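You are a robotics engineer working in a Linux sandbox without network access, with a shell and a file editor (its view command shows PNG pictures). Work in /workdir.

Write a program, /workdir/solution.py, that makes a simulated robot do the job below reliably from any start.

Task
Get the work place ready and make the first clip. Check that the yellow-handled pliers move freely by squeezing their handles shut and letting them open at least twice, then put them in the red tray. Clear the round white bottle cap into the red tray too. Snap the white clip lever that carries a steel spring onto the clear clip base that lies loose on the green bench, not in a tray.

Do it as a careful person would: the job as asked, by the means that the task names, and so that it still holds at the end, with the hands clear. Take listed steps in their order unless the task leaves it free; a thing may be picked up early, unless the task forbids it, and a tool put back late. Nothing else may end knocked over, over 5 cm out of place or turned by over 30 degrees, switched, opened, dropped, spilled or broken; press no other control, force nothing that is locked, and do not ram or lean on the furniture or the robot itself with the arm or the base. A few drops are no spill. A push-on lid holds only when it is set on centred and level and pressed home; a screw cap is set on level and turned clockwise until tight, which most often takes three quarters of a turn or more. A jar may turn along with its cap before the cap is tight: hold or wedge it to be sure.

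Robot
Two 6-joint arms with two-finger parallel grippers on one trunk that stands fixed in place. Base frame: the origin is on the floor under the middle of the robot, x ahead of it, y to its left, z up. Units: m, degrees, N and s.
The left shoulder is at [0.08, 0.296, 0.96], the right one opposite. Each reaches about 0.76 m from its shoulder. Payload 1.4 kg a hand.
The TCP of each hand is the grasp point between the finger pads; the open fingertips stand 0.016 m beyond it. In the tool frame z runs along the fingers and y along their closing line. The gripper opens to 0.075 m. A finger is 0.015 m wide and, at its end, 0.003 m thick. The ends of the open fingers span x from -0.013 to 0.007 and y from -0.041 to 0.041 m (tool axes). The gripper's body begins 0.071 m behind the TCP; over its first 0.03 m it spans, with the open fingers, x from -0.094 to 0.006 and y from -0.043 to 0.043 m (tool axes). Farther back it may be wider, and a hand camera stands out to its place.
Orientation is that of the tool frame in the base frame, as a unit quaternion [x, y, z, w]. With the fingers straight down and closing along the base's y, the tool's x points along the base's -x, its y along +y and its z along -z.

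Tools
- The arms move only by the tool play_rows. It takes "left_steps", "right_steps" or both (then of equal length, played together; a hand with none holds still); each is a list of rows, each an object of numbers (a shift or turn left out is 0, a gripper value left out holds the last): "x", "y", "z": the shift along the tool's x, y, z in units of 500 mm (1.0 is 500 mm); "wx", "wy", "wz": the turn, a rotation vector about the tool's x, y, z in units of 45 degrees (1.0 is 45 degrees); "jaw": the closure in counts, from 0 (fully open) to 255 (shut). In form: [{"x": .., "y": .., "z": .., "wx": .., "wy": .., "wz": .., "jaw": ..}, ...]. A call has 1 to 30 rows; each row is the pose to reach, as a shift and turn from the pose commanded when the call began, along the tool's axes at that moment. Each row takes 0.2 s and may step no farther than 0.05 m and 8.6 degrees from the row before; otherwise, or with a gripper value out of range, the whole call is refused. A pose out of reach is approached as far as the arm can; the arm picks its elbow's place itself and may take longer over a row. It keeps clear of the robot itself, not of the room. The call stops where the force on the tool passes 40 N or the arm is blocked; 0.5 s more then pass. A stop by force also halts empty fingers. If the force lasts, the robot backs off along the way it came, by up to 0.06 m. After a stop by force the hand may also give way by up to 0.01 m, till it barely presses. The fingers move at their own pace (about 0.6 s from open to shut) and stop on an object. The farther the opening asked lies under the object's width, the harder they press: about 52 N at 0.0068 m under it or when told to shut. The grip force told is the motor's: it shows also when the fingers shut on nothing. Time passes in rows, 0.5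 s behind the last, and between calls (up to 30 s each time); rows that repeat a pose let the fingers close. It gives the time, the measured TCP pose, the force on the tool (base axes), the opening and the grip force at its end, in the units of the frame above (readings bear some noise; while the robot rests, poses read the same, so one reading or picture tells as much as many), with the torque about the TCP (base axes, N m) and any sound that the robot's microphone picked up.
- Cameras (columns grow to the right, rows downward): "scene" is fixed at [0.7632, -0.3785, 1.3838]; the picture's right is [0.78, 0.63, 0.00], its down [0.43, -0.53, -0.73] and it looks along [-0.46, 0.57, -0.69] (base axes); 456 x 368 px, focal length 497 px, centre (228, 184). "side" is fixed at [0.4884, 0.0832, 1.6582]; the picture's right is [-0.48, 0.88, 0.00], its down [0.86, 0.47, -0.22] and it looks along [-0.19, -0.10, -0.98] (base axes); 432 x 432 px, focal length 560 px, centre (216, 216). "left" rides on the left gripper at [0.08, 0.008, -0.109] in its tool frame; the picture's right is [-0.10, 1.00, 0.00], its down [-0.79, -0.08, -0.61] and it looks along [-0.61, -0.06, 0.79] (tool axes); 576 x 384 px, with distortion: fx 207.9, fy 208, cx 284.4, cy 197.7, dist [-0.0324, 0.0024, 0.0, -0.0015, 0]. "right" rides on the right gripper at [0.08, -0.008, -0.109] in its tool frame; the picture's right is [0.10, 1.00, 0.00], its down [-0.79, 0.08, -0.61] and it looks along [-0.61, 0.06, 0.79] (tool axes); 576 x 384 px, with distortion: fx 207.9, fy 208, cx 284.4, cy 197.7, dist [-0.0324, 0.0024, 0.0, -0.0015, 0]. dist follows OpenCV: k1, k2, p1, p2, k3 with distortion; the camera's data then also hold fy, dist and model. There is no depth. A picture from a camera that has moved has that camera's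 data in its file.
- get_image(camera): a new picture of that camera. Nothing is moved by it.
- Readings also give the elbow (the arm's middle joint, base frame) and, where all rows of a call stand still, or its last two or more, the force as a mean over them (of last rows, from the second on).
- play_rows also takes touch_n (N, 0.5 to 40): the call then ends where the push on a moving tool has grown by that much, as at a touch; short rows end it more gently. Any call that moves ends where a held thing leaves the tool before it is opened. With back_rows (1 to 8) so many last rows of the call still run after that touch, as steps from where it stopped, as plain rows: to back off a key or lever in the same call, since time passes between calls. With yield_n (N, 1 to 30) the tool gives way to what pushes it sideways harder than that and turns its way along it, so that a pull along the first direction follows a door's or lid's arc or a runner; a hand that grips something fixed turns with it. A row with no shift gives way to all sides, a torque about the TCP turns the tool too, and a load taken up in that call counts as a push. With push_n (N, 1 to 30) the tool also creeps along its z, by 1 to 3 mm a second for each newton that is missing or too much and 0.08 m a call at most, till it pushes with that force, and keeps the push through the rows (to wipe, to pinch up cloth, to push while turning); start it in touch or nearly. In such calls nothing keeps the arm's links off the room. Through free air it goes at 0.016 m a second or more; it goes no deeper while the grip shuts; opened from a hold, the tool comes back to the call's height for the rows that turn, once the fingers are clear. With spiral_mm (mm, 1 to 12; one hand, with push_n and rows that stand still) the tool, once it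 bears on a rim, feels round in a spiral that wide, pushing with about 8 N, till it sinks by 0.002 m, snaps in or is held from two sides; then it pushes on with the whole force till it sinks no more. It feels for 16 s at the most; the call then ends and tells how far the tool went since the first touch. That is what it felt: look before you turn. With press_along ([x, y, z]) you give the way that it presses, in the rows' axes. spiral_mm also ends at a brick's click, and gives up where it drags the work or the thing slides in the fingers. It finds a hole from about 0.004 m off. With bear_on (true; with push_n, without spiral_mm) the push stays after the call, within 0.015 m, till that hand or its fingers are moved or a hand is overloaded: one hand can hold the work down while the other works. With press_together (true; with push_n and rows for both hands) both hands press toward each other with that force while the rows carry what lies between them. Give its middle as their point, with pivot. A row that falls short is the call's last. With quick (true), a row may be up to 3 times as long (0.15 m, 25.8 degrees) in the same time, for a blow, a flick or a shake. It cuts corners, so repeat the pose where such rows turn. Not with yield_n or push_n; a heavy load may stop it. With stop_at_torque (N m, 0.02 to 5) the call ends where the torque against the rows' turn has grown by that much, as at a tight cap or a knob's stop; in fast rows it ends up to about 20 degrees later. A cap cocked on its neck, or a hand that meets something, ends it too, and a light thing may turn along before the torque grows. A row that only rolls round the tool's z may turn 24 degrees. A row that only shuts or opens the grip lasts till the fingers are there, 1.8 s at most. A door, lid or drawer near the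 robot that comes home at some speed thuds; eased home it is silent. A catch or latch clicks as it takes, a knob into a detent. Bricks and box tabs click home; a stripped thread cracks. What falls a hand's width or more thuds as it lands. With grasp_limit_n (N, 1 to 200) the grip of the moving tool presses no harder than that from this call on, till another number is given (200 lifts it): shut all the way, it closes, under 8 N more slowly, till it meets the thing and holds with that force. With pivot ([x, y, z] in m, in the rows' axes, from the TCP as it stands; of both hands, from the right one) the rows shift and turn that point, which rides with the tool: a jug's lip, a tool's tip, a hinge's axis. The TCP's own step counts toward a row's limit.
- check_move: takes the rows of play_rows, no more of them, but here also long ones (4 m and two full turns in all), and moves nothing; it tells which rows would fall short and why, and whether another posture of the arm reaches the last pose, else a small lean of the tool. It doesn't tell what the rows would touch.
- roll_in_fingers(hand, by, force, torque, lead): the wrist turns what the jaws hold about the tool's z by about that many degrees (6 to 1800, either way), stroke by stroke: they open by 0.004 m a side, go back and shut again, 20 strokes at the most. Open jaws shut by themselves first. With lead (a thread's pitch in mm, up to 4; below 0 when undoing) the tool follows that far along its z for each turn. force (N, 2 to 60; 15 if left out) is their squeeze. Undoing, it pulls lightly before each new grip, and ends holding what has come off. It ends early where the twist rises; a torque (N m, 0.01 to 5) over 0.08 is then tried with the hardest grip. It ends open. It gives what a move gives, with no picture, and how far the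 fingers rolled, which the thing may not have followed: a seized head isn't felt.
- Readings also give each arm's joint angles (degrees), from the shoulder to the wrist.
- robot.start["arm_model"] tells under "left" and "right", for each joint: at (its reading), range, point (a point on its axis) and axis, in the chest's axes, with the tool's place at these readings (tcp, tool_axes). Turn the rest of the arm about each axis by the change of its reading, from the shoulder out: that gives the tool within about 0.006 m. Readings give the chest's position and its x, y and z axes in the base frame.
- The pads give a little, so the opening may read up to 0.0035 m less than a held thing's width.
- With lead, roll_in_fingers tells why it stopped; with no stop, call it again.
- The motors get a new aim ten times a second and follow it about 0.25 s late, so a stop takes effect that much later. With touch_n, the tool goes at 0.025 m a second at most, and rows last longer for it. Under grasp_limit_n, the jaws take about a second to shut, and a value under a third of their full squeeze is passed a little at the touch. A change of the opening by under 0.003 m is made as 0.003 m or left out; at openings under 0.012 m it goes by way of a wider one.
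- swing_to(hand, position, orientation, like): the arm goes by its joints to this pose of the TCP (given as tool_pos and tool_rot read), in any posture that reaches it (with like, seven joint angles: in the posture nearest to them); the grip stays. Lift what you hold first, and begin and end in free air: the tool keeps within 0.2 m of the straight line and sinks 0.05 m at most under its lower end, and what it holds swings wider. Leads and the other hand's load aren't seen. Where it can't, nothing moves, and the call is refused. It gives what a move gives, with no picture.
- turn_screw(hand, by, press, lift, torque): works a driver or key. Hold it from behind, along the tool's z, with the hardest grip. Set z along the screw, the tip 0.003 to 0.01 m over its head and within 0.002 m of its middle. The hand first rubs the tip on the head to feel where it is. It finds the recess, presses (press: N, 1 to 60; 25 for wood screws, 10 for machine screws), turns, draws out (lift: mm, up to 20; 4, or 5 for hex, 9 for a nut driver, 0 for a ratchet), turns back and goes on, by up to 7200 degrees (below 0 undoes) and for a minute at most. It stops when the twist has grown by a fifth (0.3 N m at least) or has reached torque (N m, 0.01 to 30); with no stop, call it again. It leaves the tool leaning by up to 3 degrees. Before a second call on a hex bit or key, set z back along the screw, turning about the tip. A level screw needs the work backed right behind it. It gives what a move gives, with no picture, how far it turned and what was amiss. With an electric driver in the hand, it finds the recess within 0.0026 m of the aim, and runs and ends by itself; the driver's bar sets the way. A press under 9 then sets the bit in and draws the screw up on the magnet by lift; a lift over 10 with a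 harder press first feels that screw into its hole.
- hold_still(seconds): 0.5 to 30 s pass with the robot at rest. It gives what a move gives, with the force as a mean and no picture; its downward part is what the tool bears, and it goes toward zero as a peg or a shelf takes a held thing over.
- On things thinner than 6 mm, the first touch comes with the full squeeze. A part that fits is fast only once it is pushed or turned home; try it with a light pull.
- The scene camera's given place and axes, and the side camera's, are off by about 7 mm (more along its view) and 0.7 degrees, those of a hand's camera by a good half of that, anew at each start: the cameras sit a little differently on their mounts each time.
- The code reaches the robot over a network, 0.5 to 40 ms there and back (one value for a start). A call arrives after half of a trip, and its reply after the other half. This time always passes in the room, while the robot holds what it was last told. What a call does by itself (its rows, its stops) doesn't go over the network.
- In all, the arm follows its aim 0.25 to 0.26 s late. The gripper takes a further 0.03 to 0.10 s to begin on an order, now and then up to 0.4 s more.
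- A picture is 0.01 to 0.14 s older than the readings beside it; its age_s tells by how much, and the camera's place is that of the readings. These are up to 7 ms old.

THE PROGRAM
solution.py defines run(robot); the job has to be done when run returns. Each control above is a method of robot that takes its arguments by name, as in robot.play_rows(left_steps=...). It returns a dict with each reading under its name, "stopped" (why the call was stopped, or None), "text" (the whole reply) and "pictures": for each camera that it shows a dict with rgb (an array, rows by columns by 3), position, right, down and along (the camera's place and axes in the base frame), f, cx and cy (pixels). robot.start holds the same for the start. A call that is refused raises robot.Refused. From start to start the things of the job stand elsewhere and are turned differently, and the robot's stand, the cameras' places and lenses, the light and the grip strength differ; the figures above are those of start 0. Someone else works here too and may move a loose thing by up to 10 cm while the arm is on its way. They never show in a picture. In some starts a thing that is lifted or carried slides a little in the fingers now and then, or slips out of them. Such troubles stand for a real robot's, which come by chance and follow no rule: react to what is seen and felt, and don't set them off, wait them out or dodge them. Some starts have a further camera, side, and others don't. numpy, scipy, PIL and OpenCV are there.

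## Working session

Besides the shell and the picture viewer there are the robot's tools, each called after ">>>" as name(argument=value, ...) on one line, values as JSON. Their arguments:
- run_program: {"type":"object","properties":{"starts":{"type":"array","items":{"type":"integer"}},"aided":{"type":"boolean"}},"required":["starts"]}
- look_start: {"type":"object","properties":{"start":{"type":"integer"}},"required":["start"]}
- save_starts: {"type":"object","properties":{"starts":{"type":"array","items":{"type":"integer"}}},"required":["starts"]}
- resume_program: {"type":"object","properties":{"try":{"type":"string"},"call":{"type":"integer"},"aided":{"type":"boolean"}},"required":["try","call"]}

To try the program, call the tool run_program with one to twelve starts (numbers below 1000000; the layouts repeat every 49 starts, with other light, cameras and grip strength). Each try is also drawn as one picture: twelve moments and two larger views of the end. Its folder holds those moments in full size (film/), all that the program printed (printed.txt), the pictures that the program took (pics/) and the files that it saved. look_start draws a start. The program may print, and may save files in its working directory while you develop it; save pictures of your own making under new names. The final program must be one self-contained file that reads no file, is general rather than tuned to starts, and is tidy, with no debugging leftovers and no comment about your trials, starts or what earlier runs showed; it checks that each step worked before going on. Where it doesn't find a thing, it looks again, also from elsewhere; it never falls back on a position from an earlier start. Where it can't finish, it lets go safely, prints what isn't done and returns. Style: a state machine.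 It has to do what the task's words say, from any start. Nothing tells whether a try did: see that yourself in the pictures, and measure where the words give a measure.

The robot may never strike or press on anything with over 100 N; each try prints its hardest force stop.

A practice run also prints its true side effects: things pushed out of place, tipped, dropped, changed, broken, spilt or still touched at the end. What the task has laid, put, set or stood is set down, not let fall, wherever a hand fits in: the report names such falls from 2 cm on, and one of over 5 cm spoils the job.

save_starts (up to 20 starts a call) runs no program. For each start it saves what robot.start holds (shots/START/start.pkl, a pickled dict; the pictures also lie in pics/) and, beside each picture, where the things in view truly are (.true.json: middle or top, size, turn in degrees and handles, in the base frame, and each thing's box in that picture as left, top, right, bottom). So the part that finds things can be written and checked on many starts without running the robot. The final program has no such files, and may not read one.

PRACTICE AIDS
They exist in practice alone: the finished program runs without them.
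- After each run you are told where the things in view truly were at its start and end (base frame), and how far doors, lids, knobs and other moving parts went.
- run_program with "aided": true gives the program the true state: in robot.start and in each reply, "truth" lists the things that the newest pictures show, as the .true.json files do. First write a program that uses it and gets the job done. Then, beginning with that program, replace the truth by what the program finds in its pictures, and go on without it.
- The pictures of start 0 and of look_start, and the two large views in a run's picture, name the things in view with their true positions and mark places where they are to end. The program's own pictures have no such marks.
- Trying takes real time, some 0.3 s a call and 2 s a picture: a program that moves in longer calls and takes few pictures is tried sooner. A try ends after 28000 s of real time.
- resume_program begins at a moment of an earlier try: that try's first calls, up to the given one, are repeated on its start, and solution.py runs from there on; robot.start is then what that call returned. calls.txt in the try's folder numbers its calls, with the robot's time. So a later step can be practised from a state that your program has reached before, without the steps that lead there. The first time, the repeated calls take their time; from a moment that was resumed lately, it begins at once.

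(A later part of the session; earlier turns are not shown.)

```bash
cd /workdir && cat src/c_things.py src/d_map.py
```

```text
# ---------------------------------------------------------------- the things of the job

def lever_shape(shaded=False):
    """x points to the thumb pad; the origin is the middle of the plate. In the fingers its rear lies in their shade."""
    front = [(11.4, 4.0), (5.4, 9.4), (0.05, 8.8), (0.05, 5.6)]
    rear = [(-2.6, 5.6), (-2.6, 7.9), (-9.95, 7.6), (-11.4, 5.6)]
    return Shape(prism(2, 1, mirrored(front + rear), -0.4, 0.4) + face(5, mirrored(rear), 0.4) * shaded
                 + face(3, box(-8.2, -2.4, -4.7, 4.7), 0.4) + face(4, box(8.25, 8.85, -2, 2), 0.4))


def base_shape():
    """x points to the round end with the hole."""
    plate = mirrored(np.vstack([arc(8.7, 0, 7.06, 0, 128, 8), [(-1.05, 7.1), (-14.3, 7.1), (-15.75, 5.0)]]))
    patches = face(1, plate, 0) + face(1, plate, 1.6) + walls(2, plate, 0, plate, 1.6)
    for hole in (arc(10.25, 0, 1.9, count=12), box(-10.7, -5.25, 3.45, 4.2), box(-10.7, -5.25, -4.2, -3.45)):
        patches += face(0, hole, 0.8)
    patches += prism(3, 3, box(-14.55, -11.55, -4.8, 4.8), 1.6, 2.3) + prism(3, 3, box(-4.8, -3.2, -7.1, 7.1), 1.6, 3.4)
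    for side in (1, -1):
        patches += prism(4, 4, box(-4.8, -3.2, 5.9 * side, 7.1 * side), 1.6, 6.1)
    return Shape(patches)


def pliers_shape():
    """x points from the pivot to the handles."""
    spine = np.array([(15.1, 8.3), (22, 16.1), (31, 22.7), (41, 26.9), (51, 28.7), (61, 28.3), (73.7, 24.9)])
    radius = np.array([[4.1, 5.0, 4.5, 4.4, 4.3, 4.1, 2.6]]).T
    along = np.gradient(spine, axis=0)
    across = along[:, ::-1] * [-1, 1] / np.linalg.norm(along, axis=1, keepdims=True)
    steel = mirrored([(16, 4.1), (13, 11.2), (3, 6.7), (-10, 9.4), (-42.9, 8.6), (-42.9, 7.3), (-6.1, 1)])
    patches = prism(2, 2, steel, 3, 7)
    for side in ([1, 1], [1, -1]):
        for angle in np.radians([-60, -30, 0, 30, 60]):
            width = across * radius * np.cos(angle)
            patches += face(1, np.vstack([spine + width, (spine - width)[::-1]]) * side, 5 + 4.7 * np.sin(angle))
    return Shape(patches)


def tray_shape(walls_only=False):
    rim = rounded_box(111.8, 87.4, 10.9)
    top = [] if walls_only else face(3, rim, 28) + face(1, rounded_box(101, 76.6, 5.5), 28)
    return Shape(walls(2, rounded_box(100.5, 74, 9), 0, rim, 28) + top)


def finger_shape(side):
    """In the tool's axes with the jaws shut; a section is z, far x, inner y and outer y."""
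    sections = [(17, 2, 1.7, 2.9), (14.5, -5.9, 0.9, 3.7), (-1.5, -19, 0.9, 6.5), (-13.5, -29.7, 0.9, 8.8),
                (-31.5, -41, 0.9, 18.8)]
    pad = [[(far, inner, z), (6, inner, z)] for z, far, inner, _ in sections]
    edge = [[(6, inner, z), (6, outer, z)] for z, _, inner, outer in sections]
    return Shape([(material, np.array(a + b[::-1]) * [MM, side * MM, MM])
                  for material, lines in ((1, pad), (2, edge)) for a, b in zip(lines, lines[1:])])


def whiteness(rgb):
    return rgb.min(-1) - 0.5 * np.abs(rgb[..., 1] - rgb[..., 0])


def yellowness(rgb):
    return np.maximum(rgb[..., :2].min(-1) - rgb[..., 2], 0)


def redness(rgb):
    return rgb[..., 0] - rgb[..., 1:].max(-1)


def is_bench(rgb):
    red, green, blue = np.moveaxis(rgb, -1, 0)
    return (green - red > 0.05 * green + 3) & (blue - green < 0.3 * (green - red) + 0.03 * green)


def is_red(rgb):
    return redness(rgb) > 0.25 * rgb[..., 0] + 5


def is_yellow(rgb):
    return yellowness(rgb) > 0.3 * rgb[..., 0] + 10


def is_light_blue(rgb):
    red, green, blue = np.moveaxis(rgb, -1, 0)
    return (blue - red > 0.55 * blue + 10) & (0.55 * blue < green) & (green < 0.9 * blue)


def is_red_or_bench(rgb):
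    return is_red(rgb) | is_bench(rgb)


class Kind:
    """How a thing looks: `rest` is its pose as it lies, `mark` the point by which it is located, `period` the
    turn after which it looks the same, `tint` the colour measure that makes it stand out from its `ground`, and
    `screen` the part of it that can hide other things."""

    def __init__(self, name, shape, mark, period, tint, rest=None, ground=is_bench, screen=None):
        self.name, self.shape, self.period, self.tint, self.ground = name, shape, period, tint, ground
        self.mark, self.rest, self.screen = np.array(mark) * MM, rest or Pose(), screen or shape
        self.outline = self.rest(shape.points)
        self.edges = cKDTree(wire(shape.loops(self.rest), 2 * MM))
        self.radius = np.linalg.norm((self.outline - self.mark)[:, :2], axis=1).max()
        self.cell = max(1.2 * MM, self.radius / 30)
        self.least_shown = 0.25 if tint is not whiteness else 0.7 if period else 0.55

    def parts(self, pose):
        return [(self.shape, pose @ self.rest)]

    def share_shown(self, view, pose):
        return view.shows(pose(self.edges.data))

    def stencil(self, yaw):
        """The thing from above, and the zone in which that is compared."""
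        half = int(self.radius / self.cell) + 5
        canvas = np.zeros((8 * half + 4,) * 2, np.uint8)
        plan = ((self.outline - self.mark) @ turn(z=yaw).T)[:, :2] / self.cell * 4 + 4 * half + 1.5
        for material, corners in zip(self.shape.materials, np.split(np.round(plan).astype(np.int32), self.shape.cuts)):
            if material == 1 or self.tint is not yellowness:
                cv2.fillPoly(canvas, [corners], 255 * (material > 0))
        stencil = cv2.resize(canvas, (2 * half + 1,) * 2, interpolation=cv2.INTER_AREA).astype(np.float32) / 255
        zone = cv2.dilate((stencil > 0.3).astype(np.float32), cv2.getStructuringElement(cv2.MORPH_ELLIPSE, (9, 9)))
        return cv2.GaussianBlur(stencil, (0, 0), 0.7), zone / zone.sum()


LEVER = Kind("lever", lever_shape(), (0, 0, 3.5), 360, whiteness, Pose((0, 0, 3.5 * MM), turn(y=13)))
BASE = Kind("base", base_shape(), (0, 0, 1.6), 360, whiteness)
CAP = Kind("cap", Shape(prism(2, 1, arc(0, 0, 14.15), 0, 11)), (0, 0, 8), 0, whiteness)
PLIERS = Kind("pliers", pliers_shape(), (30, 0, 5), 360, yellowness)
TRAY = Kind("tray", tray_shape(), (0, 0, 24), 180, redness, screen=tray_shape(walls_only=True))
KINDS = (TRAY, PLIERS, CAP, BASE, LEVER)

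# The pliers are longer than the tray: in it they lie with the nose on its floor and the handles on its rim.
STOWED = {PLIERS: Kind("pliers", PLIERS.shape, (27.6, 0, 25.4), 360, yellowness,
                       Pose((0, 0, 12.6 * MM), turn(y=-15.5)), is_red_or_bench),
          CAP: Kind("cap", CAP.shape, (0, 0, 12), 0, whiteness, Pose((0, 0, 4 * MM)), is_red)}
LIKENESS_TO_FIND, LIKENESS_TO_TRACK, LIKENESS_OF_NOTHING = 0.8, 0.65, 0.4
FINGERS = {side: finger_shape(side) for side in (1, -1)}


def fingers_at(tool, gap):
    return [(shape, tool @ Pose((0, side * gap / 2, 0))) for side, shape in FINGERS.items()]


def likely_poses(view, kind, centre, radius, yaws):
    """Poses near a place at which the picture, laid flat on the bench, resembles the thing from above."""
    steps = np.arange(-radius - kind.radius, radius + kind.radius, kind.cell)
    x, y = np.meshgrid(centre[0] + steps, centre[1] + steps)
    grid = np.dstack([x, y, np.full(x.shape, BENCH_Z + kind.mark[2])])
    known = view.sample(view.hidden, grid, outside=1) == 0
    if not known.any():
        return []
    rgb = view.sample(view.rgb, grid)
    plan = kind.tint(rgb)
    plan[~known] = np.median(plan[known])
    scores = []
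    for yaw in yaws:
        stencil, zone = kind.stencil(yaw)
        stencil -= (stencil * zone).sum()
        spread = cv2.filter2D(plan * plan, -1, zone) - cv2.filter2D(plan, -1, zone) ** 2
        scores.append(cv2.filter2D(plan, -1, stencil * zone) / np.sqrt((stencil ** 2 * zone).sum() * (spread + 100)))
    ring = cv2.circle(np.zeros_like(zone), (len(zone) // 2,) * 2, len(zone) // 2 - 1, 1, 2)
    on_ground = cv2.filter2D(np.float32(kind.ground(rgb) | ~known), -1, ring / ring.sum()) > 0.5
    best = np.max(scores, 0) * on_ground * (np.hypot(x - centre[0], y - centre[1]) < radius)
    rows, cols = np.nonzero((best > max(0.45, best.max() - 0.15)) & (best >= cv2.dilate(best, np.ones((9, 9)))))
    poses = []
    for row, col in sorted(zip(rows, cols), key=lambda at: -best[at])[:3]:
        rot = turn(z=yaws[np.argmax([score[row, col] for score in scores])])
        poses.append(Pose(grid[row, col] - rot @ kind.mark, rot))
    return poses


class Sighting:
    """A thing's shape fitted to a picture, starting from a pose near the right one."""

    def __init__(self, view, kind, guess):
        self.view, self.kind = view, kind
        mark = guess(kind.mark)
        ray = mark - view.pose.pos
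        pixel = np.linalg.norm(ray) / view.focal[0]
        self.size = kind.radius / pixel
        match = Match(view, kind.parts(guess), margin=9, unshaded=kind.tint is yellowness)

        def pose_at(x):
            match.blur = 0.3 + 0.25 * np.exp(x[4])
            rot = turn(z=x[2] * bool(kind.period)) @ guess.rot
            return Pose(mark + pixel * np.array([x[0], x[1], 0]) + ray * x[3] - rot @ kind.mark, rot)

        self.pose = pose_at(match.refine(lambda x: kind.parts(pose_at(x)),
                                         steps=[0.3, 0.3, 20 / self.size, 0.3 / self.size, 0.3],
                                         spread=[10, 10, 20, 0.02 if kind.tint is whiteness else 0.002, 1]))
        self.likeness = match.likeness(kind.parts(self.pose), kind.tint, 4 if kind.tint is whiteness else self.size)
        self.misfit = 1 - match.quality
        self.shown = kind.share_shown(view, self.pose)
        self.measure = self.measure_of(view.pose, self.pose)

    def measure_of(self, camera, pose):
        """Column and row of the thing, the direction of its axis in the picture and the log of its range."""
        mark = pose(self.kind.mark)
        middle, ahead = self.view.pixels([mark, mark + 0.01 * pose.rot[:, 0]], camera)
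        return np.r_[middle, heading(ahead - middle), np.log(np.linalg.norm(mark - camera.pos))]

    def right_way_round(self, margin=1.0):
        """The two ends of the base look much alike: this fit, or the opposite one if that is better."""
        if self.kind is not BASE or self.shown < 0.9:
            return self
        other = Sighting(self.view, self.kind, self.pose @ Pose(rot=turn(z=180)))
        return other if margin * other.misfit < self.misfit else self


def ranked_sightings(view, kind, poses, least_shown, least_likeness):
    fits = [Sighting(view, kind, pose) for pose in poses]
    return sorted((fit for fit in fits if fit.shown > least_shown and fit.likeness > least_likeness),
                  key=lambda fit: -fit.likeness)


def sighting_near(view, kind, place, radius, least_likeness):
    """The best fit of a thing close to its expected pose."""
    poses = likely_poses(view, kind, place(kind.mark), radius, place.yaw + np.array([-10, 0, 10] if kind.period else [0]))
    poses = poses[:2 if kind.tint is whiteness else 1] + [place]
    return next(iter(ranked_sightings(view, kind, poses, kind.least_shown - 0.1, least_likeness)), None)


def sighting_anywhere(view, kind, centre, radius):
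    """The best fit of a thing in a circle, unless another thing of its colour fits there better."""
    def fits(what, at, within, to_beat):
        poses = likely_poses(view, what, at, within, np.arange(0, what.period or 1, 15))
        return ranked_sightings(view, what, poses, max(what.least_shown, 0.55), to_beat)

    rivals = [other for other in KINDS if other.name != kind.name and other.tint is kind.tint]
    for fit in fits(kind, centre, radius, LIKENESS_TO_FIND):
        if not any(fits(other, fit.pose(kind.mark), 0.008, fit.likeness) for other in rivals):
            return fit.right_way_round()
    return None

# ---------------------------------------------------------------- what is known of arms, cameras and things

WORK_CENTRE, WORK_RADIUS = (0.48, 0.0), 0.34
PLAY = np.array([0.12, 0.12, 0.12, 0.15, 0.15, 0.15])


def gravity_load(joints):
    """Rough torque of the arm's weight on each joint, about 1 where it is greatest."""
    _, shoulder, elbow, pitch, side, _ = np.radians(joints)
    hand = 0.26 * np.sin(shoulder + elbow + pitch)
    forearm = hand + 0.6 * np.sin(shoulder + elbow - 0.24)
    return np.array([0, forearm + 0.74 * np.sin(shoulder), forearm, hand, -0.2 * np.sin(side), 0])


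class Estimate:
    """A Kalman filter over the errors of the arms and cameras and the places of the things on the bench."""

    def __init__(self):
        self.slots, self.x, self.cov = {}, np.zeros(0), np.zeros((0, 0))
        for hand in HANDS:
            self.reset((hand, "zero"), [2, 2, 2, 3, 3, 4])
            self.reset((hand, "sag"), [0.1, 1, 1, 1, 1, 0.1])
            self.reset((hand, "play"), PLAY)
            self.reset((hand, "root"), [6 * MM] * 3)
            self.reset((hand, "camera"), [4 * MM] * 3 + [0.4] * 3)
        for camera in ("scene", "side"):
            self.reset((camera, "camera"), [9 * MM] * 3 + [0.8] * 3)

    def __getitem__(self, key):
        return self.x[self.slots[key]]

    def reset(self, key, spread, value=0.0):
        if key not in self.slots:
            self.slots[key] = np.arange(len(spread)) + len(self.x)
            self.x, self.cov = np.pad(self.x, (0, len(spread))), np.pad(self.cov, (0, len(spread)))
        at = self.slots[key]
        self.x[at], self.cov[at], self.cov[:, at] = value, 0, 0
        self.cov[at, at] = np.square(spread)

    def fade(self, hand, kept):
        """An arm that has moved keeps only a part of the play that was seen in it."""
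        at = self.slots[hand, "play"]
        self.x[at] *= kept
        self.cov[at] *= kept
        self.cov[:, at] *= kept
        self.cov[at, at] += (1 - kept ** 2) * PLAY ** 2

    def unsettle(self):
        """After a setback, trust what has been learnt a little less."""
        for (_, what), at in self.slots.items():
            self.cov[at, at] += np.square({"root": 2 * MM, "zero": 0.2, "place": [2 * MM, 2 * MM, 2]}.get(what, 0))

    def take_height(self, hand, residual, noise):
        """A touch tells the hand's height better than sight has."""
        at = self.slots[hand, "root"][2]
        self.cov[at, at] += (noise + abs(residual()[0])) ** 2
        self.update([hand], residual, [noise], gate=np.inf)

    def slopes(self, owners, function):
        value = function()
        slopes = np.zeros((len(value), len(self.x)))
        for index in np.concatenate([at for key, at in self.slots.items() if key[0] in owners]):
            self.x[index] += 1e-5
            slopes[:, index] = (function() - value) / 1e-5
            self.x[index] -= 1e-5
        return value, slopes

    def update(self, owners, residual, noise, gate=5.0):
        """Take in a measurement; returns False, and changes nothing, if it is too far from what is expected."""
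        before = self.x.copy()
        for _ in range(3):
            value, slopes = self.slopes(owners, residual)
            surprise = value - slopes @ (self.x - before)
            spread = slopes @ self.cov @ slopes.T + np.diag(np.square(noise))
            gain = np.linalg.solve(spread, slopes @ self.cov).T
            self.x = before - gain @ surprise
        if surprise @ np.linalg.solve(spread, surprise) > gate ** 2:
            self.x = before
            return False
        self.cov -= gain @ spread @ gain.T
        return True

    def bend(self, hand, joints):
        return self[hand, "zero"] + self[hand, "play"] + self[hand, "sag"] * gravity_load(joints)

    def tool(self, hand, joints):
        """Where the tool truly is at these joint readings."""
        return forward(hand, joints + self.bend(hand, joints)).moved(self[hand, "root"])

    def joints_for(self, hand, tool):
        """The joint readings at which the tool is truly at this pose."""
        joints = inverse(hand, tool.moved(-self[hand, "root"]))
        return joints - self.bend(hand, joints - self.bend(hand, joints))

    def lens(self, view):
        """A camera on its mount; the mount of a fixed camera is the room."""
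        error = self[view.name, "camera"]
        return Pose(view.mount.pos + error[:3], turn(*error[3:]) @ view.mount.rot)

    def camera(self, view):
        return self.tool(view.name, view.joints) @ self.lens(view) if view.name in HANDS else self.lens(view)

    def knows(self, kind):
        return (kind, "place") in self.slots

    def things(self):
        return [owner for owner, what in self.slots if what == "place"]

    def place(self, kind):
        x, y, yaw = self[kind, "place"]
        return on_bench((x, y), yaw)

    def forget(self, kind):
        self.slots.pop((kind, "place"), None)

    def expect(self, kind, pose, spread=0.05):
        self.reset((kind, "place"), [spread, spread, 1000 * spread], [*pose.pos[:2], pose.yaw])

    def doubt(self, view, kind):
        """How far (m) from its expected place a thing may show in this view."""
        mark = lambda: self.camera(view).inv()(self.place(kind)(kind.mark))
        _, slopes = self.slopes((view.name, kind), mark)
        return np.sqrt(np.trace(slopes @ self.cov @ slopes.T))

    def take_sighting(self, sighting):
        view, kind = sighting.view, sighting.kind

        def residual():
            rest = sighting.measure_of(self.camera(view), self.place(kind)) - sighting.measure
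            return np.r_[rest[:2], wrap(rest[2] * 360 / kind.period) * kind.period / 360 if kind.period else 0, rest[3]]

        off = np.linalg.norm(residual()[:2])
        flaws = 0.2 * max(0.05, 0.92 - sighting.likeness) + 0.06 * (1 - sighting.shown) ** 2
        pixel = 0.3 + flaws * sighting.size + 0.02 * off + 3 * (1 - sighting.shown)
        ranged = kind in (LEVER, BASE) and sighting.shown > 0.95
        noise = [pixel, pixel, 0.5 + 60 * pixel / sighting.size, 0.005 + 0.3 / sighting.size if ranged else 10]
        return self.update((view.name, kind), residual, noise)

    def take_fingertips(self, view):
        """Learn where a hand's camera sits from where its open fingers show."""
        tips = np.array([[6, 1000 * view.gap / 2 + 2, 14], [6, -1000 * view.gap / 2 - 2, 14]]) * MM
        own = view.from_pose(self.lens(view))
        window = own.pixels(np.vstack([tips * [1, 1.4, 1], tips * [1, 1.3, -0.6]]))
        match = Match(own, fingers_at(Pose(), view.gap), margin=22, window=window)
        drawn = match.cover(fingers_at(Pose(), view.gap)).sum(1).reshape(match.rgb.shape[:2])[16:-16, 16:-16]
        corner = cv2.minMaxLoc(cv2.matchTemplate(-np.log(match.rgb.max(2) + 20), drawn, cv2.TM_CCOEFF_NORMED))[3]
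        shift = (np.array(corner) - 16) / own.focal * np.linalg.norm(own.pose.pos - tips.mean(0))

        def tool_at(x):
            return Pose(own.pose.rot @ (x + [*shift, 0]))

        match = Match(own, fingers_at(tool_at(np.zeros(3)), view.gap), margin=7, window=window + np.array(corner) - 16)
        tool = tool_at(match.refine(lambda x: fingers_at(tool_at(x), view.gap), [2e-4, 2e-4, 5e-4], [0.01] * 3))
        seen = own.pixels(tool(tips))
        return match.quality > 0.9 and self.update(
            (view.name,), lambda: (own.pixels(tips, self.lens(view)) - seen).ravel(), [0.4, 0.8] * 2, gate=4.0)


class Eyes:
    """Takes pictures and keeps the estimate in step with them."""

    def __init__(self, robot, estimate, arms):
        self.robot, self.estimate, self.arms = robot, estimate, arms
        self.fixed = [name for name in ("side", "scene") if name in robot.start["pictures"]]
        self.mounts = {hand: read_pose(robot.start, hand).inv() @ View(hand, robot.start["pictures"][hand]).told
                       for hand in HANDS}
        self.last_joints = {hand: np.zeros(6) for hand in HANDS}

    def view(self, name):
        """A picture in which the hand's own fingers, and what they hold, are masked."""
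        view = View(name, self.robot.get_image(camera=name)["pictures"][name])
        view.mount = self.mounts.get(name, view.told)
        if name in HANDS:
            view.gap, view.joints = self.arms[name].gap, self.arms[name].joints
            moved = np.abs(view.joints - self.last_joints[name]).max()
            self.estimate.fade(name, np.exp(-np.sqrt(moved / 15)))
            self.last_joints[name] = view.joints
            if view.gap > 0.07:
                self.estimate.take_fingertips(view)
            arm, view.pose = self.arms[name], self.estimate.lens(view)
            view.hidden[int(view.pixels([0.006, 0, -0.03])[1]):] = 1
            view = view.without(fingers_at(Pose(), view.gap) + ([(arm.load.shape, arm.held)] if arm.load else []))
        view.pose = self.estimate.camera(view)
        return view

    def uncluttered(self, view, kind):
        """The view without the other things that stand before this one, or lie in it."""
        others = [(other.screen, self.estimate.place(other) @ other.rest)
                  for other in self.estimate.things() if other is not kind]
        distance = np.linalg.norm(self.estimate.place(kind)(kind.mark) - view.pose.pos)
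        return view.without(others, np.inf if kind is TRAY else distance)

    def in_sight(self, view, kind):
        return kind.share_shown(self.uncluttered(view, kind), self.estimate.place(kind)) > kind.least_shown

    def track(self, view, kind):
        """See a thing where it is expected, and learn from that."""
        if not self.estimate.knows(kind) or not self.in_sight(view, kind):
            return False
        radius, place = 0.006 + 2.5 * self.estimate.doubt(view, kind), self.estimate.place(kind)
        sighting = sighting_near(self.uncluttered(view, kind), kind, place, radius, LIKENESS_TO_TRACK)
        if sighting and view.name in HANDS and (opposite := sighting.right_way_round(1.3)) is not sighting:
            self.estimate.expect(kind, place @ Pose(rot=turn(z=180)), 0.008)
            sighting = opposite
        return self.learn(view, sighting)

    def misses(self, view, kind):
        """Whether the picture shows a thing's place with nothing like it there."""
        return self.in_sight(view, kind) and not sighting_near(
            self.uncluttered(view, kind), kind, self.estimate.place(kind), 0.006, LIKENESS_OF_NOTHING)

    def search(self, view, kind, seen):
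        """Look for a thing in any turn all over the work place, or the tray, but not where others have been seen."""
        taken = [(other.screen, self.estimate.place(other) @ other.rest) for other in seen
                 if other is not TRAY or kind in KINDS]
        area = (WORK_CENTRE, WORK_RADIUS) if kind in KINDS else (self.estimate.place(TRAY).pos, 0.06)
        sighting = sighting_anywhere(view.without(taken), kind, *area)
        if sighting:
            mark = sighting.pose(kind.mark)
            self.estimate.expect(kind, sighting.pose.moved(view.onto_height(mark, BENCH_Z + kind.mark[2]) - mark))
        return self.learn(view, sighting)

    def learn(self, view, sighting):
        if sighting is None or not self.estimate.take_sighting(sighting):
            return False
        view.pose = self.estimate.camera(view)
        return True

    def scan(self, view, wanted=()):
        """Track all known things, big ones first, and search for missing wanted ones; returns what was seen."""
        known = sorted(self.estimate.things(), key=lambda kind: -kind.radius)
        seen = [kind for kind in known if self.track(view, kind)]
        for kind in wanted:
            if kind.name not in [other.name for other in seen] and self.search(view, kind, seen):
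                seen.append(kind)
        return seen

    def lose(self, kind):
        self.estimate.forget(kind)
        raise Setback(f"the {kind.name} is not where it was")

    def watch(self, hand, kind, has_to_show=False, alone=False):
        """Look at the thing that a hand is making for; it is a setback if it lies otherwise than was thought."""
        view, before = self.view(hand), self.estimate.place(kind)
        seen = self.track(view, kind) if alone else kind in self.scan(view)
        if not seen and (has_to_show or self.misses(view, kind)):
            self.lose(kind)
        if apart(self.estimate.place(kind), before)[1] > 90:
            raise Setback(f"the {kind.name} lies the other way round")
        return view
```

```bash
cd /workdir && cat src/e_arm.py src/f_room.py
```

```text
# ---------------------------------------------------------------- moving an arm

JOINT_RANGE = np.array([[-120, -80, 16, -87.5, -88, -118], [120, 118, 170, 87.5, 88, 118]])
FRICTION_LAG = np.array([0.25, 0.75, 0.45, 0.28, 0.35, 0.3])
STIFFNESS = np.radians([80, 80, 80, 10, 10, 10])
SHOULDER, FINE_JOINTS = 1, [1, 3, 4]
FINGERTIP = np.array([0.0, 0.0, TIP_Z])


def hand_at(tip, facing, lean=0.0, bank=0.0):
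    """Tool pose with its fingertips at `tip` and its camera toward `facing`, leant that way and banked aside."""
    rot = turn(z=facing) @ turn(y=lean) @ turn(x=180 + bank)
    return Pose(np.asarray(tip) - rot @ FINGERTIP, rot)


def lowest_corner(tool, gap):
    corners = [(x * MM, side * (gap / 2 + 3 * MM), z * MM) for x, z in ((6, 17), (-5.9, 14.5)) for side in (1, -1)]
    return tool(corners)[:, 2].min()


def between(start, end, share):
    return Pose(start.pos + share * (end.pos - start.pos), turn(*share * turn_of(end.rot @ start.rot.T)) @ start.rot)


class Arm:
    """Moves one arm to true poses, allowing for its joints' errors and friction.

    `load` is the kind of thing in the fingers and `held` the pose of its shape in the tool's axes."""

    def __init__(self, hand, robot, estimate):
        self.hand, self.robot, self.estimate = hand, robot, estimate
        self.load, self.held, self.heard = None, None, ""
        self.read(robot.start)
        self.command = self.joints

    def read(self, reply):
        self.joints = inverse(self.hand, read_pose(reply, self.hand))
        self.gap = reply[self.hand + "_finger_gap"]
        self.force = np.array(reply[self.hand + "_ft_force"])
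        self.heard += " ".join(line for line in reply["text"].splitlines() if line.startswith("heard"))

    @property
    def tool(self):
        return self.estimate.tool(self.hand, self.joints)

    def play(self, path, gap=None, **options):
        """Run through joint commands, one to a row."""
        for first in range(0, len(path), 30):
            part, origin, rows = path[first:first + 30], forward(self.hand, self.command).inv(), []
            for joints in part:
                step = origin @ forward(self.hand, joints)
                values = map(float, [*step.pos / 0.5, *turn_of(step.rot) / 45])
                rows.append(dict(zip(("x", "y", "z", "wx", "wy", "wz"), values)))
                if gap is not None:
                    rows[-1]["jaw"] = int(round(255 * np.clip(1 - gap / FULL_GAP, 0, 1)))
            reply = self.robot.play_rows(**{self.hand + "_steps": rows}, **options)
            self.read(reply)
            trouble = reply["stopped"] or ("out of reach" in reply["text"] and "a pose was out of reach")
            self.command = self.joints if trouble else part[-1]
            if self.load and self.gap < 0.006:
                trouble = f"the {self.load.name} slipped out of the fingers"
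                self.load = None
            if trouble:
                raise Setback(f"{self.hand} arm: {trouble}")

    def follow(self, waypoints, pace=0.04, force=0.0, **options):
        """Pass through joint readings, each joint commanded ahead by its friction, bearing down with a force."""
        path, reached, command, lead = [], self.joints, self.command, self.lead_for(force, FINGERTIP)
        for joints in waypoints:
            goal = np.clip(joints + lead + FRICTION_LAG * np.tanh((joints - reached) / 0.1), *JOINT_RANGE)
            probes = [forward(self.hand, command + (goal - command) * share) for share in np.linspace(0, 1, 9)]
            count = int(8 * np.max(np.array([apart(a, b) for a, b in zip(probes, probes[1:])]) / [pace, 7.5])) + 1
            path += [command + (goal - command) * (row + 1) / count for row in range(count)]
            reached, command = joints, goal
        self.play(path, **options)

    def line(self, start, end, spacing=0.02):
        count = int(np.max(np.array(apart(start, end)) / [spacing, 7])) + 1
        return [self.estimate.joints_for(self.hand, between(start, end, (row + 1) / count)) for row in range(count)]

    def glide(self, tool, spacing=0.02, **options):
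        self.follow(self.line(self.tool, tool, spacing), **options)

    def slopes(self, point):
        """How far (m) a point of the tool moves for one degree of each joint."""
        here = self.tool(point)
        return np.array([self.estimate.tool(self.hand, self.joints + step)(point) - here
                         for step in 0.01 * np.eye(6)]) / 0.01

    def nudge(self, shift, point=FINGERTIP):
        """Move a point of the tool a little, in one row and by the joints that do it most exactly."""
        slopes = self.slopes(point)[FINE_JOINTS]
        steps = np.linalg.solve(slopes.T, shift)
        way = np.sign(steps) * (np.abs(steps) * np.linalg.norm(slopes, axis=1) > 0.12 * MM)
        slack = 0.55 * FRICTION_LAG[FINE_JOINTS] - way * (self.command - self.joints)[FINE_JOINTS]
        command = self.command.copy()
        command[FINE_JOINTS] += way * (np.abs(steps) + np.maximum(slack, 0))
        self.play([command])

    def settle(self, place, within, tries=12):
        """Nudge the fingertips till they are within (sideways, upward) of a place."""
        for _ in range(tries):
            miss = place - self.tool(FINGERTIP)
            if np.hypot(*miss[:2]) < within[0] and abs(miss[2]) < within[1]:
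                return
            self.nudge(0.7 * miss * min(1.0, 0.008 / np.linalg.norm(miss)))

    def dip(self, depth):
        """Lower the hand (below 0: raise it) by the shoulder alone, which leaves the soft wrist as it is."""
        step = -depth / self.slopes(FINGERTIP)[SHOULDER, 2]
        command = self.command.copy()
        command[SHOULDER] = self.joints[SHOULDER] + step + np.sign(step) * FRICTION_LAG[SHOULDER]
        self.play([command])

    def lead_for(self, force, point):
        """How far each joint has to be commanded ahead for a point of the tool to bear down with a force (N)."""
        return np.degrees(self.slopes(point)) @ (-force * UP) / STIFFNESS

    def press(self, force, point=FINGERTIP):
        goal = self.joints + self.lead_for(force, point)
        self.play([self.command + (goal - self.command) * share for share in (0.35, 0.7, 1.0)])

    def lower_onto(self, height, beyond=0.014):
        """Sink till something holds the hand up; the fingertips are expected to stop near this height."""
        start = self.tool
        for aim in np.arange(height - 0.003, height - beyond - 0.001, -0.002):
            self.follow(self.line(self.tool, start.raised(aim - start(FINGERTIP)[2]), 0.004), pace=0.008)
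            if self.tool(FINGERTIP)[2] - aim > 0.003 and self.force[2] > 3.5:
                return True
        return False

    def grip(self, gap, rows=2, **options):
        self.play([self.command] * rows, gap=gap, **options)
        return self.gap

# ---------------------------------------------------------------- free space and the choice of grasps

CELL, GRID_CORNER, GRID_SIZE = 0.005, np.array([0.1, -0.45, BENCH_Z]), (150, 190, 29)
PLENTY, EASY, FEASIBLE = 12.0, 4.0, -1.0
FAR, TRUNK_X = 0.04, 0.16
TOPS = ((is_bench, 0.0), (is_yellow, 0.019), (is_red, 0.029), (is_light_blue, 0.103))


def hand_wires():
    """Edges of one finger with the jaws shut, and of the gripper's body and its camera, in the tool's axes."""
    sections = [(16, -5, 3), (0, -19, 7), (-14, -30, 9), (-32, -45, 19), (-50, -65, 22)]
    finger = [patch for (z0, x0, y0), (z1, x1, y1) in zip(sections, sections[1:])
              for patch in walls(1, box(x0, 6, 0, y0), z0, box(x1, 6, 0, y1), z1)]
    body = prism(1, 1, box(-94, 6, -50, 50), -110, -71) + prism(1, 1, box(60, 100, -30, 30), -130, -92)
    return wire(Shape(finger).loops(Pose()), 6 * MM), wire(Shape(body).loops(Pose()), 12 * MM)


FINGER_WIRE, BODY_WIRE = hand_wires()


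@lru_cache(maxsize=32)
def hand_points(gap):
    finger = FINGER_WIRE + [0, gap / 2, 0]
    return np.vstack([finger, finger * [1, -1, 1], BODY_WIRE])


def nearest(tree, points):
    return min(tree.query(points, distance_upper_bound=FAR)[0].min(), FAR)


def with_content(mask):
    """The pixels of trays and baskets, and of what lies in them."""
    count, labels, stats, _ = cv2.connectedComponentsWithStats(cv2.dilate(np.uint8(mask), np.ones((3, 3), np.uint8)))
    filled = np.zeros(mask.shape, np.uint8)
    for label in 1 + np.flatnonzero(stats[1:count, cv2.CC_STAT_AREA] > 200):
        cv2.fillConvexPoly(filled, cv2.convexHull(cv2.findNonZero(np.uint8(labels == label))), 1)
    return filled > 0


class Room:
    """What stands on the bench: space is solid until the bench, or a vessel of known height, has been seen below it."""

    def __init__(self, estimate, views):
        self.estimate = estimate
        self.points = np.float32(GRID_CORNER + CELL * np.moveaxis(np.indices(GRID_SIZE), 0, -1))
        free = np.logical_or.reduce([self.seen_through(view) for view in views])
        free[..., 0] |= self.under_things()
        labels, _ = ndimage.label(ndimage.binary_opening(free[..., 0], iterations=2))
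        bench = labels == 1 + np.argmax(np.bincount(labels.ravel(), minlength=2)[1:])
        taken = ndimage.binary_opening(np.maximum.accumulate(bench, axis=0) & ~free[..., 0], np.ones((3, 3)))
        self.elbow_room = CELL * ndimage.distance_transform_edt(ndimage.binary_fill_holes(bench) & ~taken)
        overhang = CELL * ndimage.distance_transform_edt(~taken)[..., None]
        labels, _ = ndimage.label(~free & (overhang <= 0.012 + 0.3 * (self.points[..., 2] - BENCH_Z)))
        self.solid = cKDTree(self.points[np.isin(labels, labels[..., 0]) & (labels > 0)])

    def seen_through(self, view):
        rgb, view.pose = cv2.GaussianBlur(view.rgb, (0, 0), 1.0), self.estimate.camera(view)
        free, below = np.zeros(GRID_SIZE, bool), np.zeros(rgb.shape[:2], bool)
        for colour, top in TOPS:
            below |= with_content(colour(rgb)) if top else colour(rgb)
            mask = np.uint8(ndimage.binary_erosion(below & (view.hidden == 0), np.ones((3, 3))))
            for level in range(int(np.ceil(top / CELL)), GRID_SIZE[2]):
                free[..., level] = view.sample(mask, self.points[:, :, level]) > 0
        return free

    def under_things(self):
        covered = np.zeros(GRID_SIZE[:2], np.uint8)
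        for kind in self.estimate.things():
            cells = self.cells(self.estimate.place(kind)(kind.outline))[:, ::-1]
            cv2.fillConvexPoly(covered, cv2.convexHull(np.ascontiguousarray(cells)), 1)
        return ndimage.binary_dilation(covered, iterations=2)

    @staticmethod
    def cells(points):
        return np.clip(np.round((points - GRID_CORNER)[:, :2] / CELL), 0, np.array(GRID_SIZE[:2]) - 1).astype(np.int32)

    def clearance(self, points, spared):
        """Distance of points from the known things, but for those spared, and from all else on the bench."""
        things = [nearest(kind.edges, self.estimate.place(kind).inv()(points))
                  for kind in self.estimate.things() if kind not in spared]
        return min(things, default=FAR), nearest(self.solid, points)

    def room_round(self, kind, pose):
        """How far a thing at this pose would lie from all else, and from the bench's edge."""
        points = pose(kind.edges.data[::4])
        return min(self.elbow_room[tuple(self.cells(points).T)].min(), self.clearance(points, [kind])[0])

    def spots(self, kind):
        """Poses on the bare bench at which a thing could lie with room round it."""
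        here = self.estimate.place(kind)(kind.mark) if self.estimate.knows(kind) else np.array([*WORK_CENTRE, 0])
        for centre in self.points[::5, ::5, 0][self.elbow_room[::5, ::5] > 0.04]:
            if np.hypot(*(centre[:2] - WORK_CENTRE)) < 0.25:
                for yaw in range(0, 360, 30):
                    pose = on_bench(centre - turn(z=yaw) @ kind.mark, yaw)
                    if self.room_round(kind, pose) > 0.028:
                        yield np.hypot(*(centre - here)[:2]), pose


class Grasp:
    """The tool's pose in the frame of a thing, with the fingers' opening, the grip's force and the widths that it may
    find, the fingertips' rise over what they would touch, and the offset from which they come (all lengths in mm)."""

    def __init__(self, tool, opening, force=0, widths=(0, 0), rise=0.5, approach=(0, 0, 15), cost=0, least_elbow=38):
        self.tool, self.force, self.cost, self.least_elbow = tool, force, cost, least_elbow
        self.opening, self.widths, self.rise = opening * MM, np.array(widths) * MM, rise * MM
        self.approach, self.letting_go = np.array(approach) * MM, (opening - 4) * MM


def grasps(along, facings, leans, banks, opening, force, widths, rise=0.5, askew=(0,), flat=False):
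    """Grasps at a place along a thing's axis, with the fingertips just over the bench. Jaws that are set askew turn
    the thing as they shut; a flat thing is taken with the lowest part of the slanted fingertips."""
    found = []
    for facing, lean, bank, skew in product(facings, leans, banks, askew):
        tool = hand_at((along * MM, 0, 0), facing + skew, lean, bank) @ Pose((-5 * MM * flat * np.tanh((lean + 12) / 25), 0, 0))
        found.append(Grasp(tool.raised(rise * MM - lowest_corner(tool, opening * MM)), opening, force, widths, rise,
                           cost=0.06 * abs(lean - 8) + 0.4 * max(lean - 38, 0) + 0.3 * abs(bank) + 0.12 * abs(skew)))
    return found


LEANS = (-28, -20, -10, 0, 10, 20, 30, 38)
CARRYING = {PLIERS: grasps(-2, (0, 180), LEANS, (0, 8, -8), 28, 40, (13, 20)),
            CAP: grasps(0, range(0, 360, 20), (-15, 0, 12, 24, 32, 36, 41, 44), (0,), 38, 10, (22, 31), rise=2.5),
            BASE: grasps(-4, (0, 180), LEANS + (44,), (0,), 28, 12, (10, 20), 0, (0, 15, -15, 30, -30), flat=True),
            LEVER: grasps(-3, (0, 180), LEANS, (0,), 28, 15, (13, 20), flat=True)}
SQUEEZING = grasps(45, (0, 180), LEANS, (0,), 75, 45, (35, 56), rise=1.0)

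Option = namedtuple("Option", "ease hand grasp goal", defaults=(None, None, None))


def free_choice(choices):
    return [Option(PLENTY - grasp.cost, hand, grasp) for hand in HANDS for grasp in choices]


def easiest(options):
    return sorted((option for option in options if option.hand), key=lambda option: -option.ease)[:10]


class Planner:
    """Chooses hand, grasp and goal by their ease: the least of what the joints and the surroundings have to spare.
    Tool poses at which something has failed count as less easy."""

    def __init__(self, estimate, room):
        self.estimate, self.room, self.failures = estimate, room, []

    def ease(self, kind, option, pose, gap, to_beat):
        grasp, tool = option.grasp, pose @ option.grasp.tool
        ease = min(joint_room(self.estimate.joints_for(option.hand, tool), grasp.least_elbow), PLENTY)
        share = 1 - grasp.cost / PLENTY
        if min(ease, share * ease) > to_beat:
            points, (back, _, low) = tool(hand_points(gap)), tool(BODY_WIRE).min(0)
            things, others = self.room.clearance(np.vstack([points, points + pose.rot @ grasp.approach]), [kind])
            ease = min(ease, 3 * things / MM - 4, 0.86 * others / MM - 3.5, (low - BENCH_Z) / MM - 2, (back - TRUNK_X) / MM)
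            share *= 0.6 ** sum(hand == option.hand and np.all(np.less(apart(tool, failed), (0.03, 15)))
                                for hand, failed in self.failures)
        return min(ease, share * ease)

    def best_at(self, kind, pose, options):
        """The easiest of these options for a thing that lies at this pose."""
        best = Option(FEASIBLE)
        for option in sorted(options, key=lambda option: -option.ease):
            if option.ease <= best.ease:
                break
            ease = min(option.ease, self.ease(kind, option, pose, option.grasp.opening, best.ease))
            if ease > best.ease:
                best = option._replace(ease=ease)
        return best

    def carrying(self, kind, goals, options):
        """These options, each with its easiest goal among pairs of ease and pose."""
        goals, found = sorted(goals, key=lambda goal: -goal[0]), []
        for option in options:
            best = Option(FEASIBLE)
            for bound, goal in goals:
                if min(bound, option.ease) <= best.ease:
                    break
                ease = min(bound, option.ease, self.ease(kind, option, goal, option.grasp.letting_go, best.ease))
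                if ease > best.ease:
                    best = option._replace(ease=ease, goal=goal)
            found += [best] * bool(best.hand)
        return found

    def relay(self, kind, options):
        """The easiest way to carry a thing to a spot on the bench at which one of these options is easy."""
        place, options = self.estimate.place(kind), easiest(options)
        picks = easiest([self.best_at(kind, place, [option]) for option in free_choice(CARRYING[kind])])
        spots = self.room.spots(kind) if picks else []
        goals = [(self.best_at(kind, spot, options).ease - 12 * way, spot) for way, spot in spots]
        return (easiest(self.carrying(kind, goals, picks)) + [Option(FEASIBLE)])[0]

    def pliers_goals(self):
        """Poses in the tray that leave a pocket beside the nose, best with the handles away from the other things."""
        goals, stowed = [], STOWED[PLIERS]
        for end, side, (aside, yaw, ease) in product((0, 180), (1, -1), ((12, 11, PLENTY), (9, 7, 6.0))):
            place = self.estimate.place(TRAY) @ Pose(rot=turn(z=end)) @ Pose((0, -side * aside * MM, 0), turn(z=side * yaw))
            things, _ = self.room.clearance(place(PLIERS.edges.data), [PLIERS, TRAY])
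            goals.append((ease - 0.15 * (FAR - things) / MM, place @ stowed.rest))
        return goals

    def cap_goals(self):
        """Poses on the tray's floor that are open from above."""
        tray, goals = self.estimate.place(TRAY), []
        column = np.vstack([face(1, arc(0, 0, 14.15), z)[0][1] for z in range(5, 45, 4)])
        for x in np.linspace(-24, 24, 9) * MM:
            room, y = max((self.room.clearance(tray(column + (x, y, 0)), [CAP])[0], y) for y in np.arange(-18, 19) * MM)
            place = tray((x, y, 0))
            goals += [(3 * room / MM - 4, on_bench(place, yaw) @ STOWED[CAP].rest) for yaw in range(0, 360, 20)]
        return goals
```

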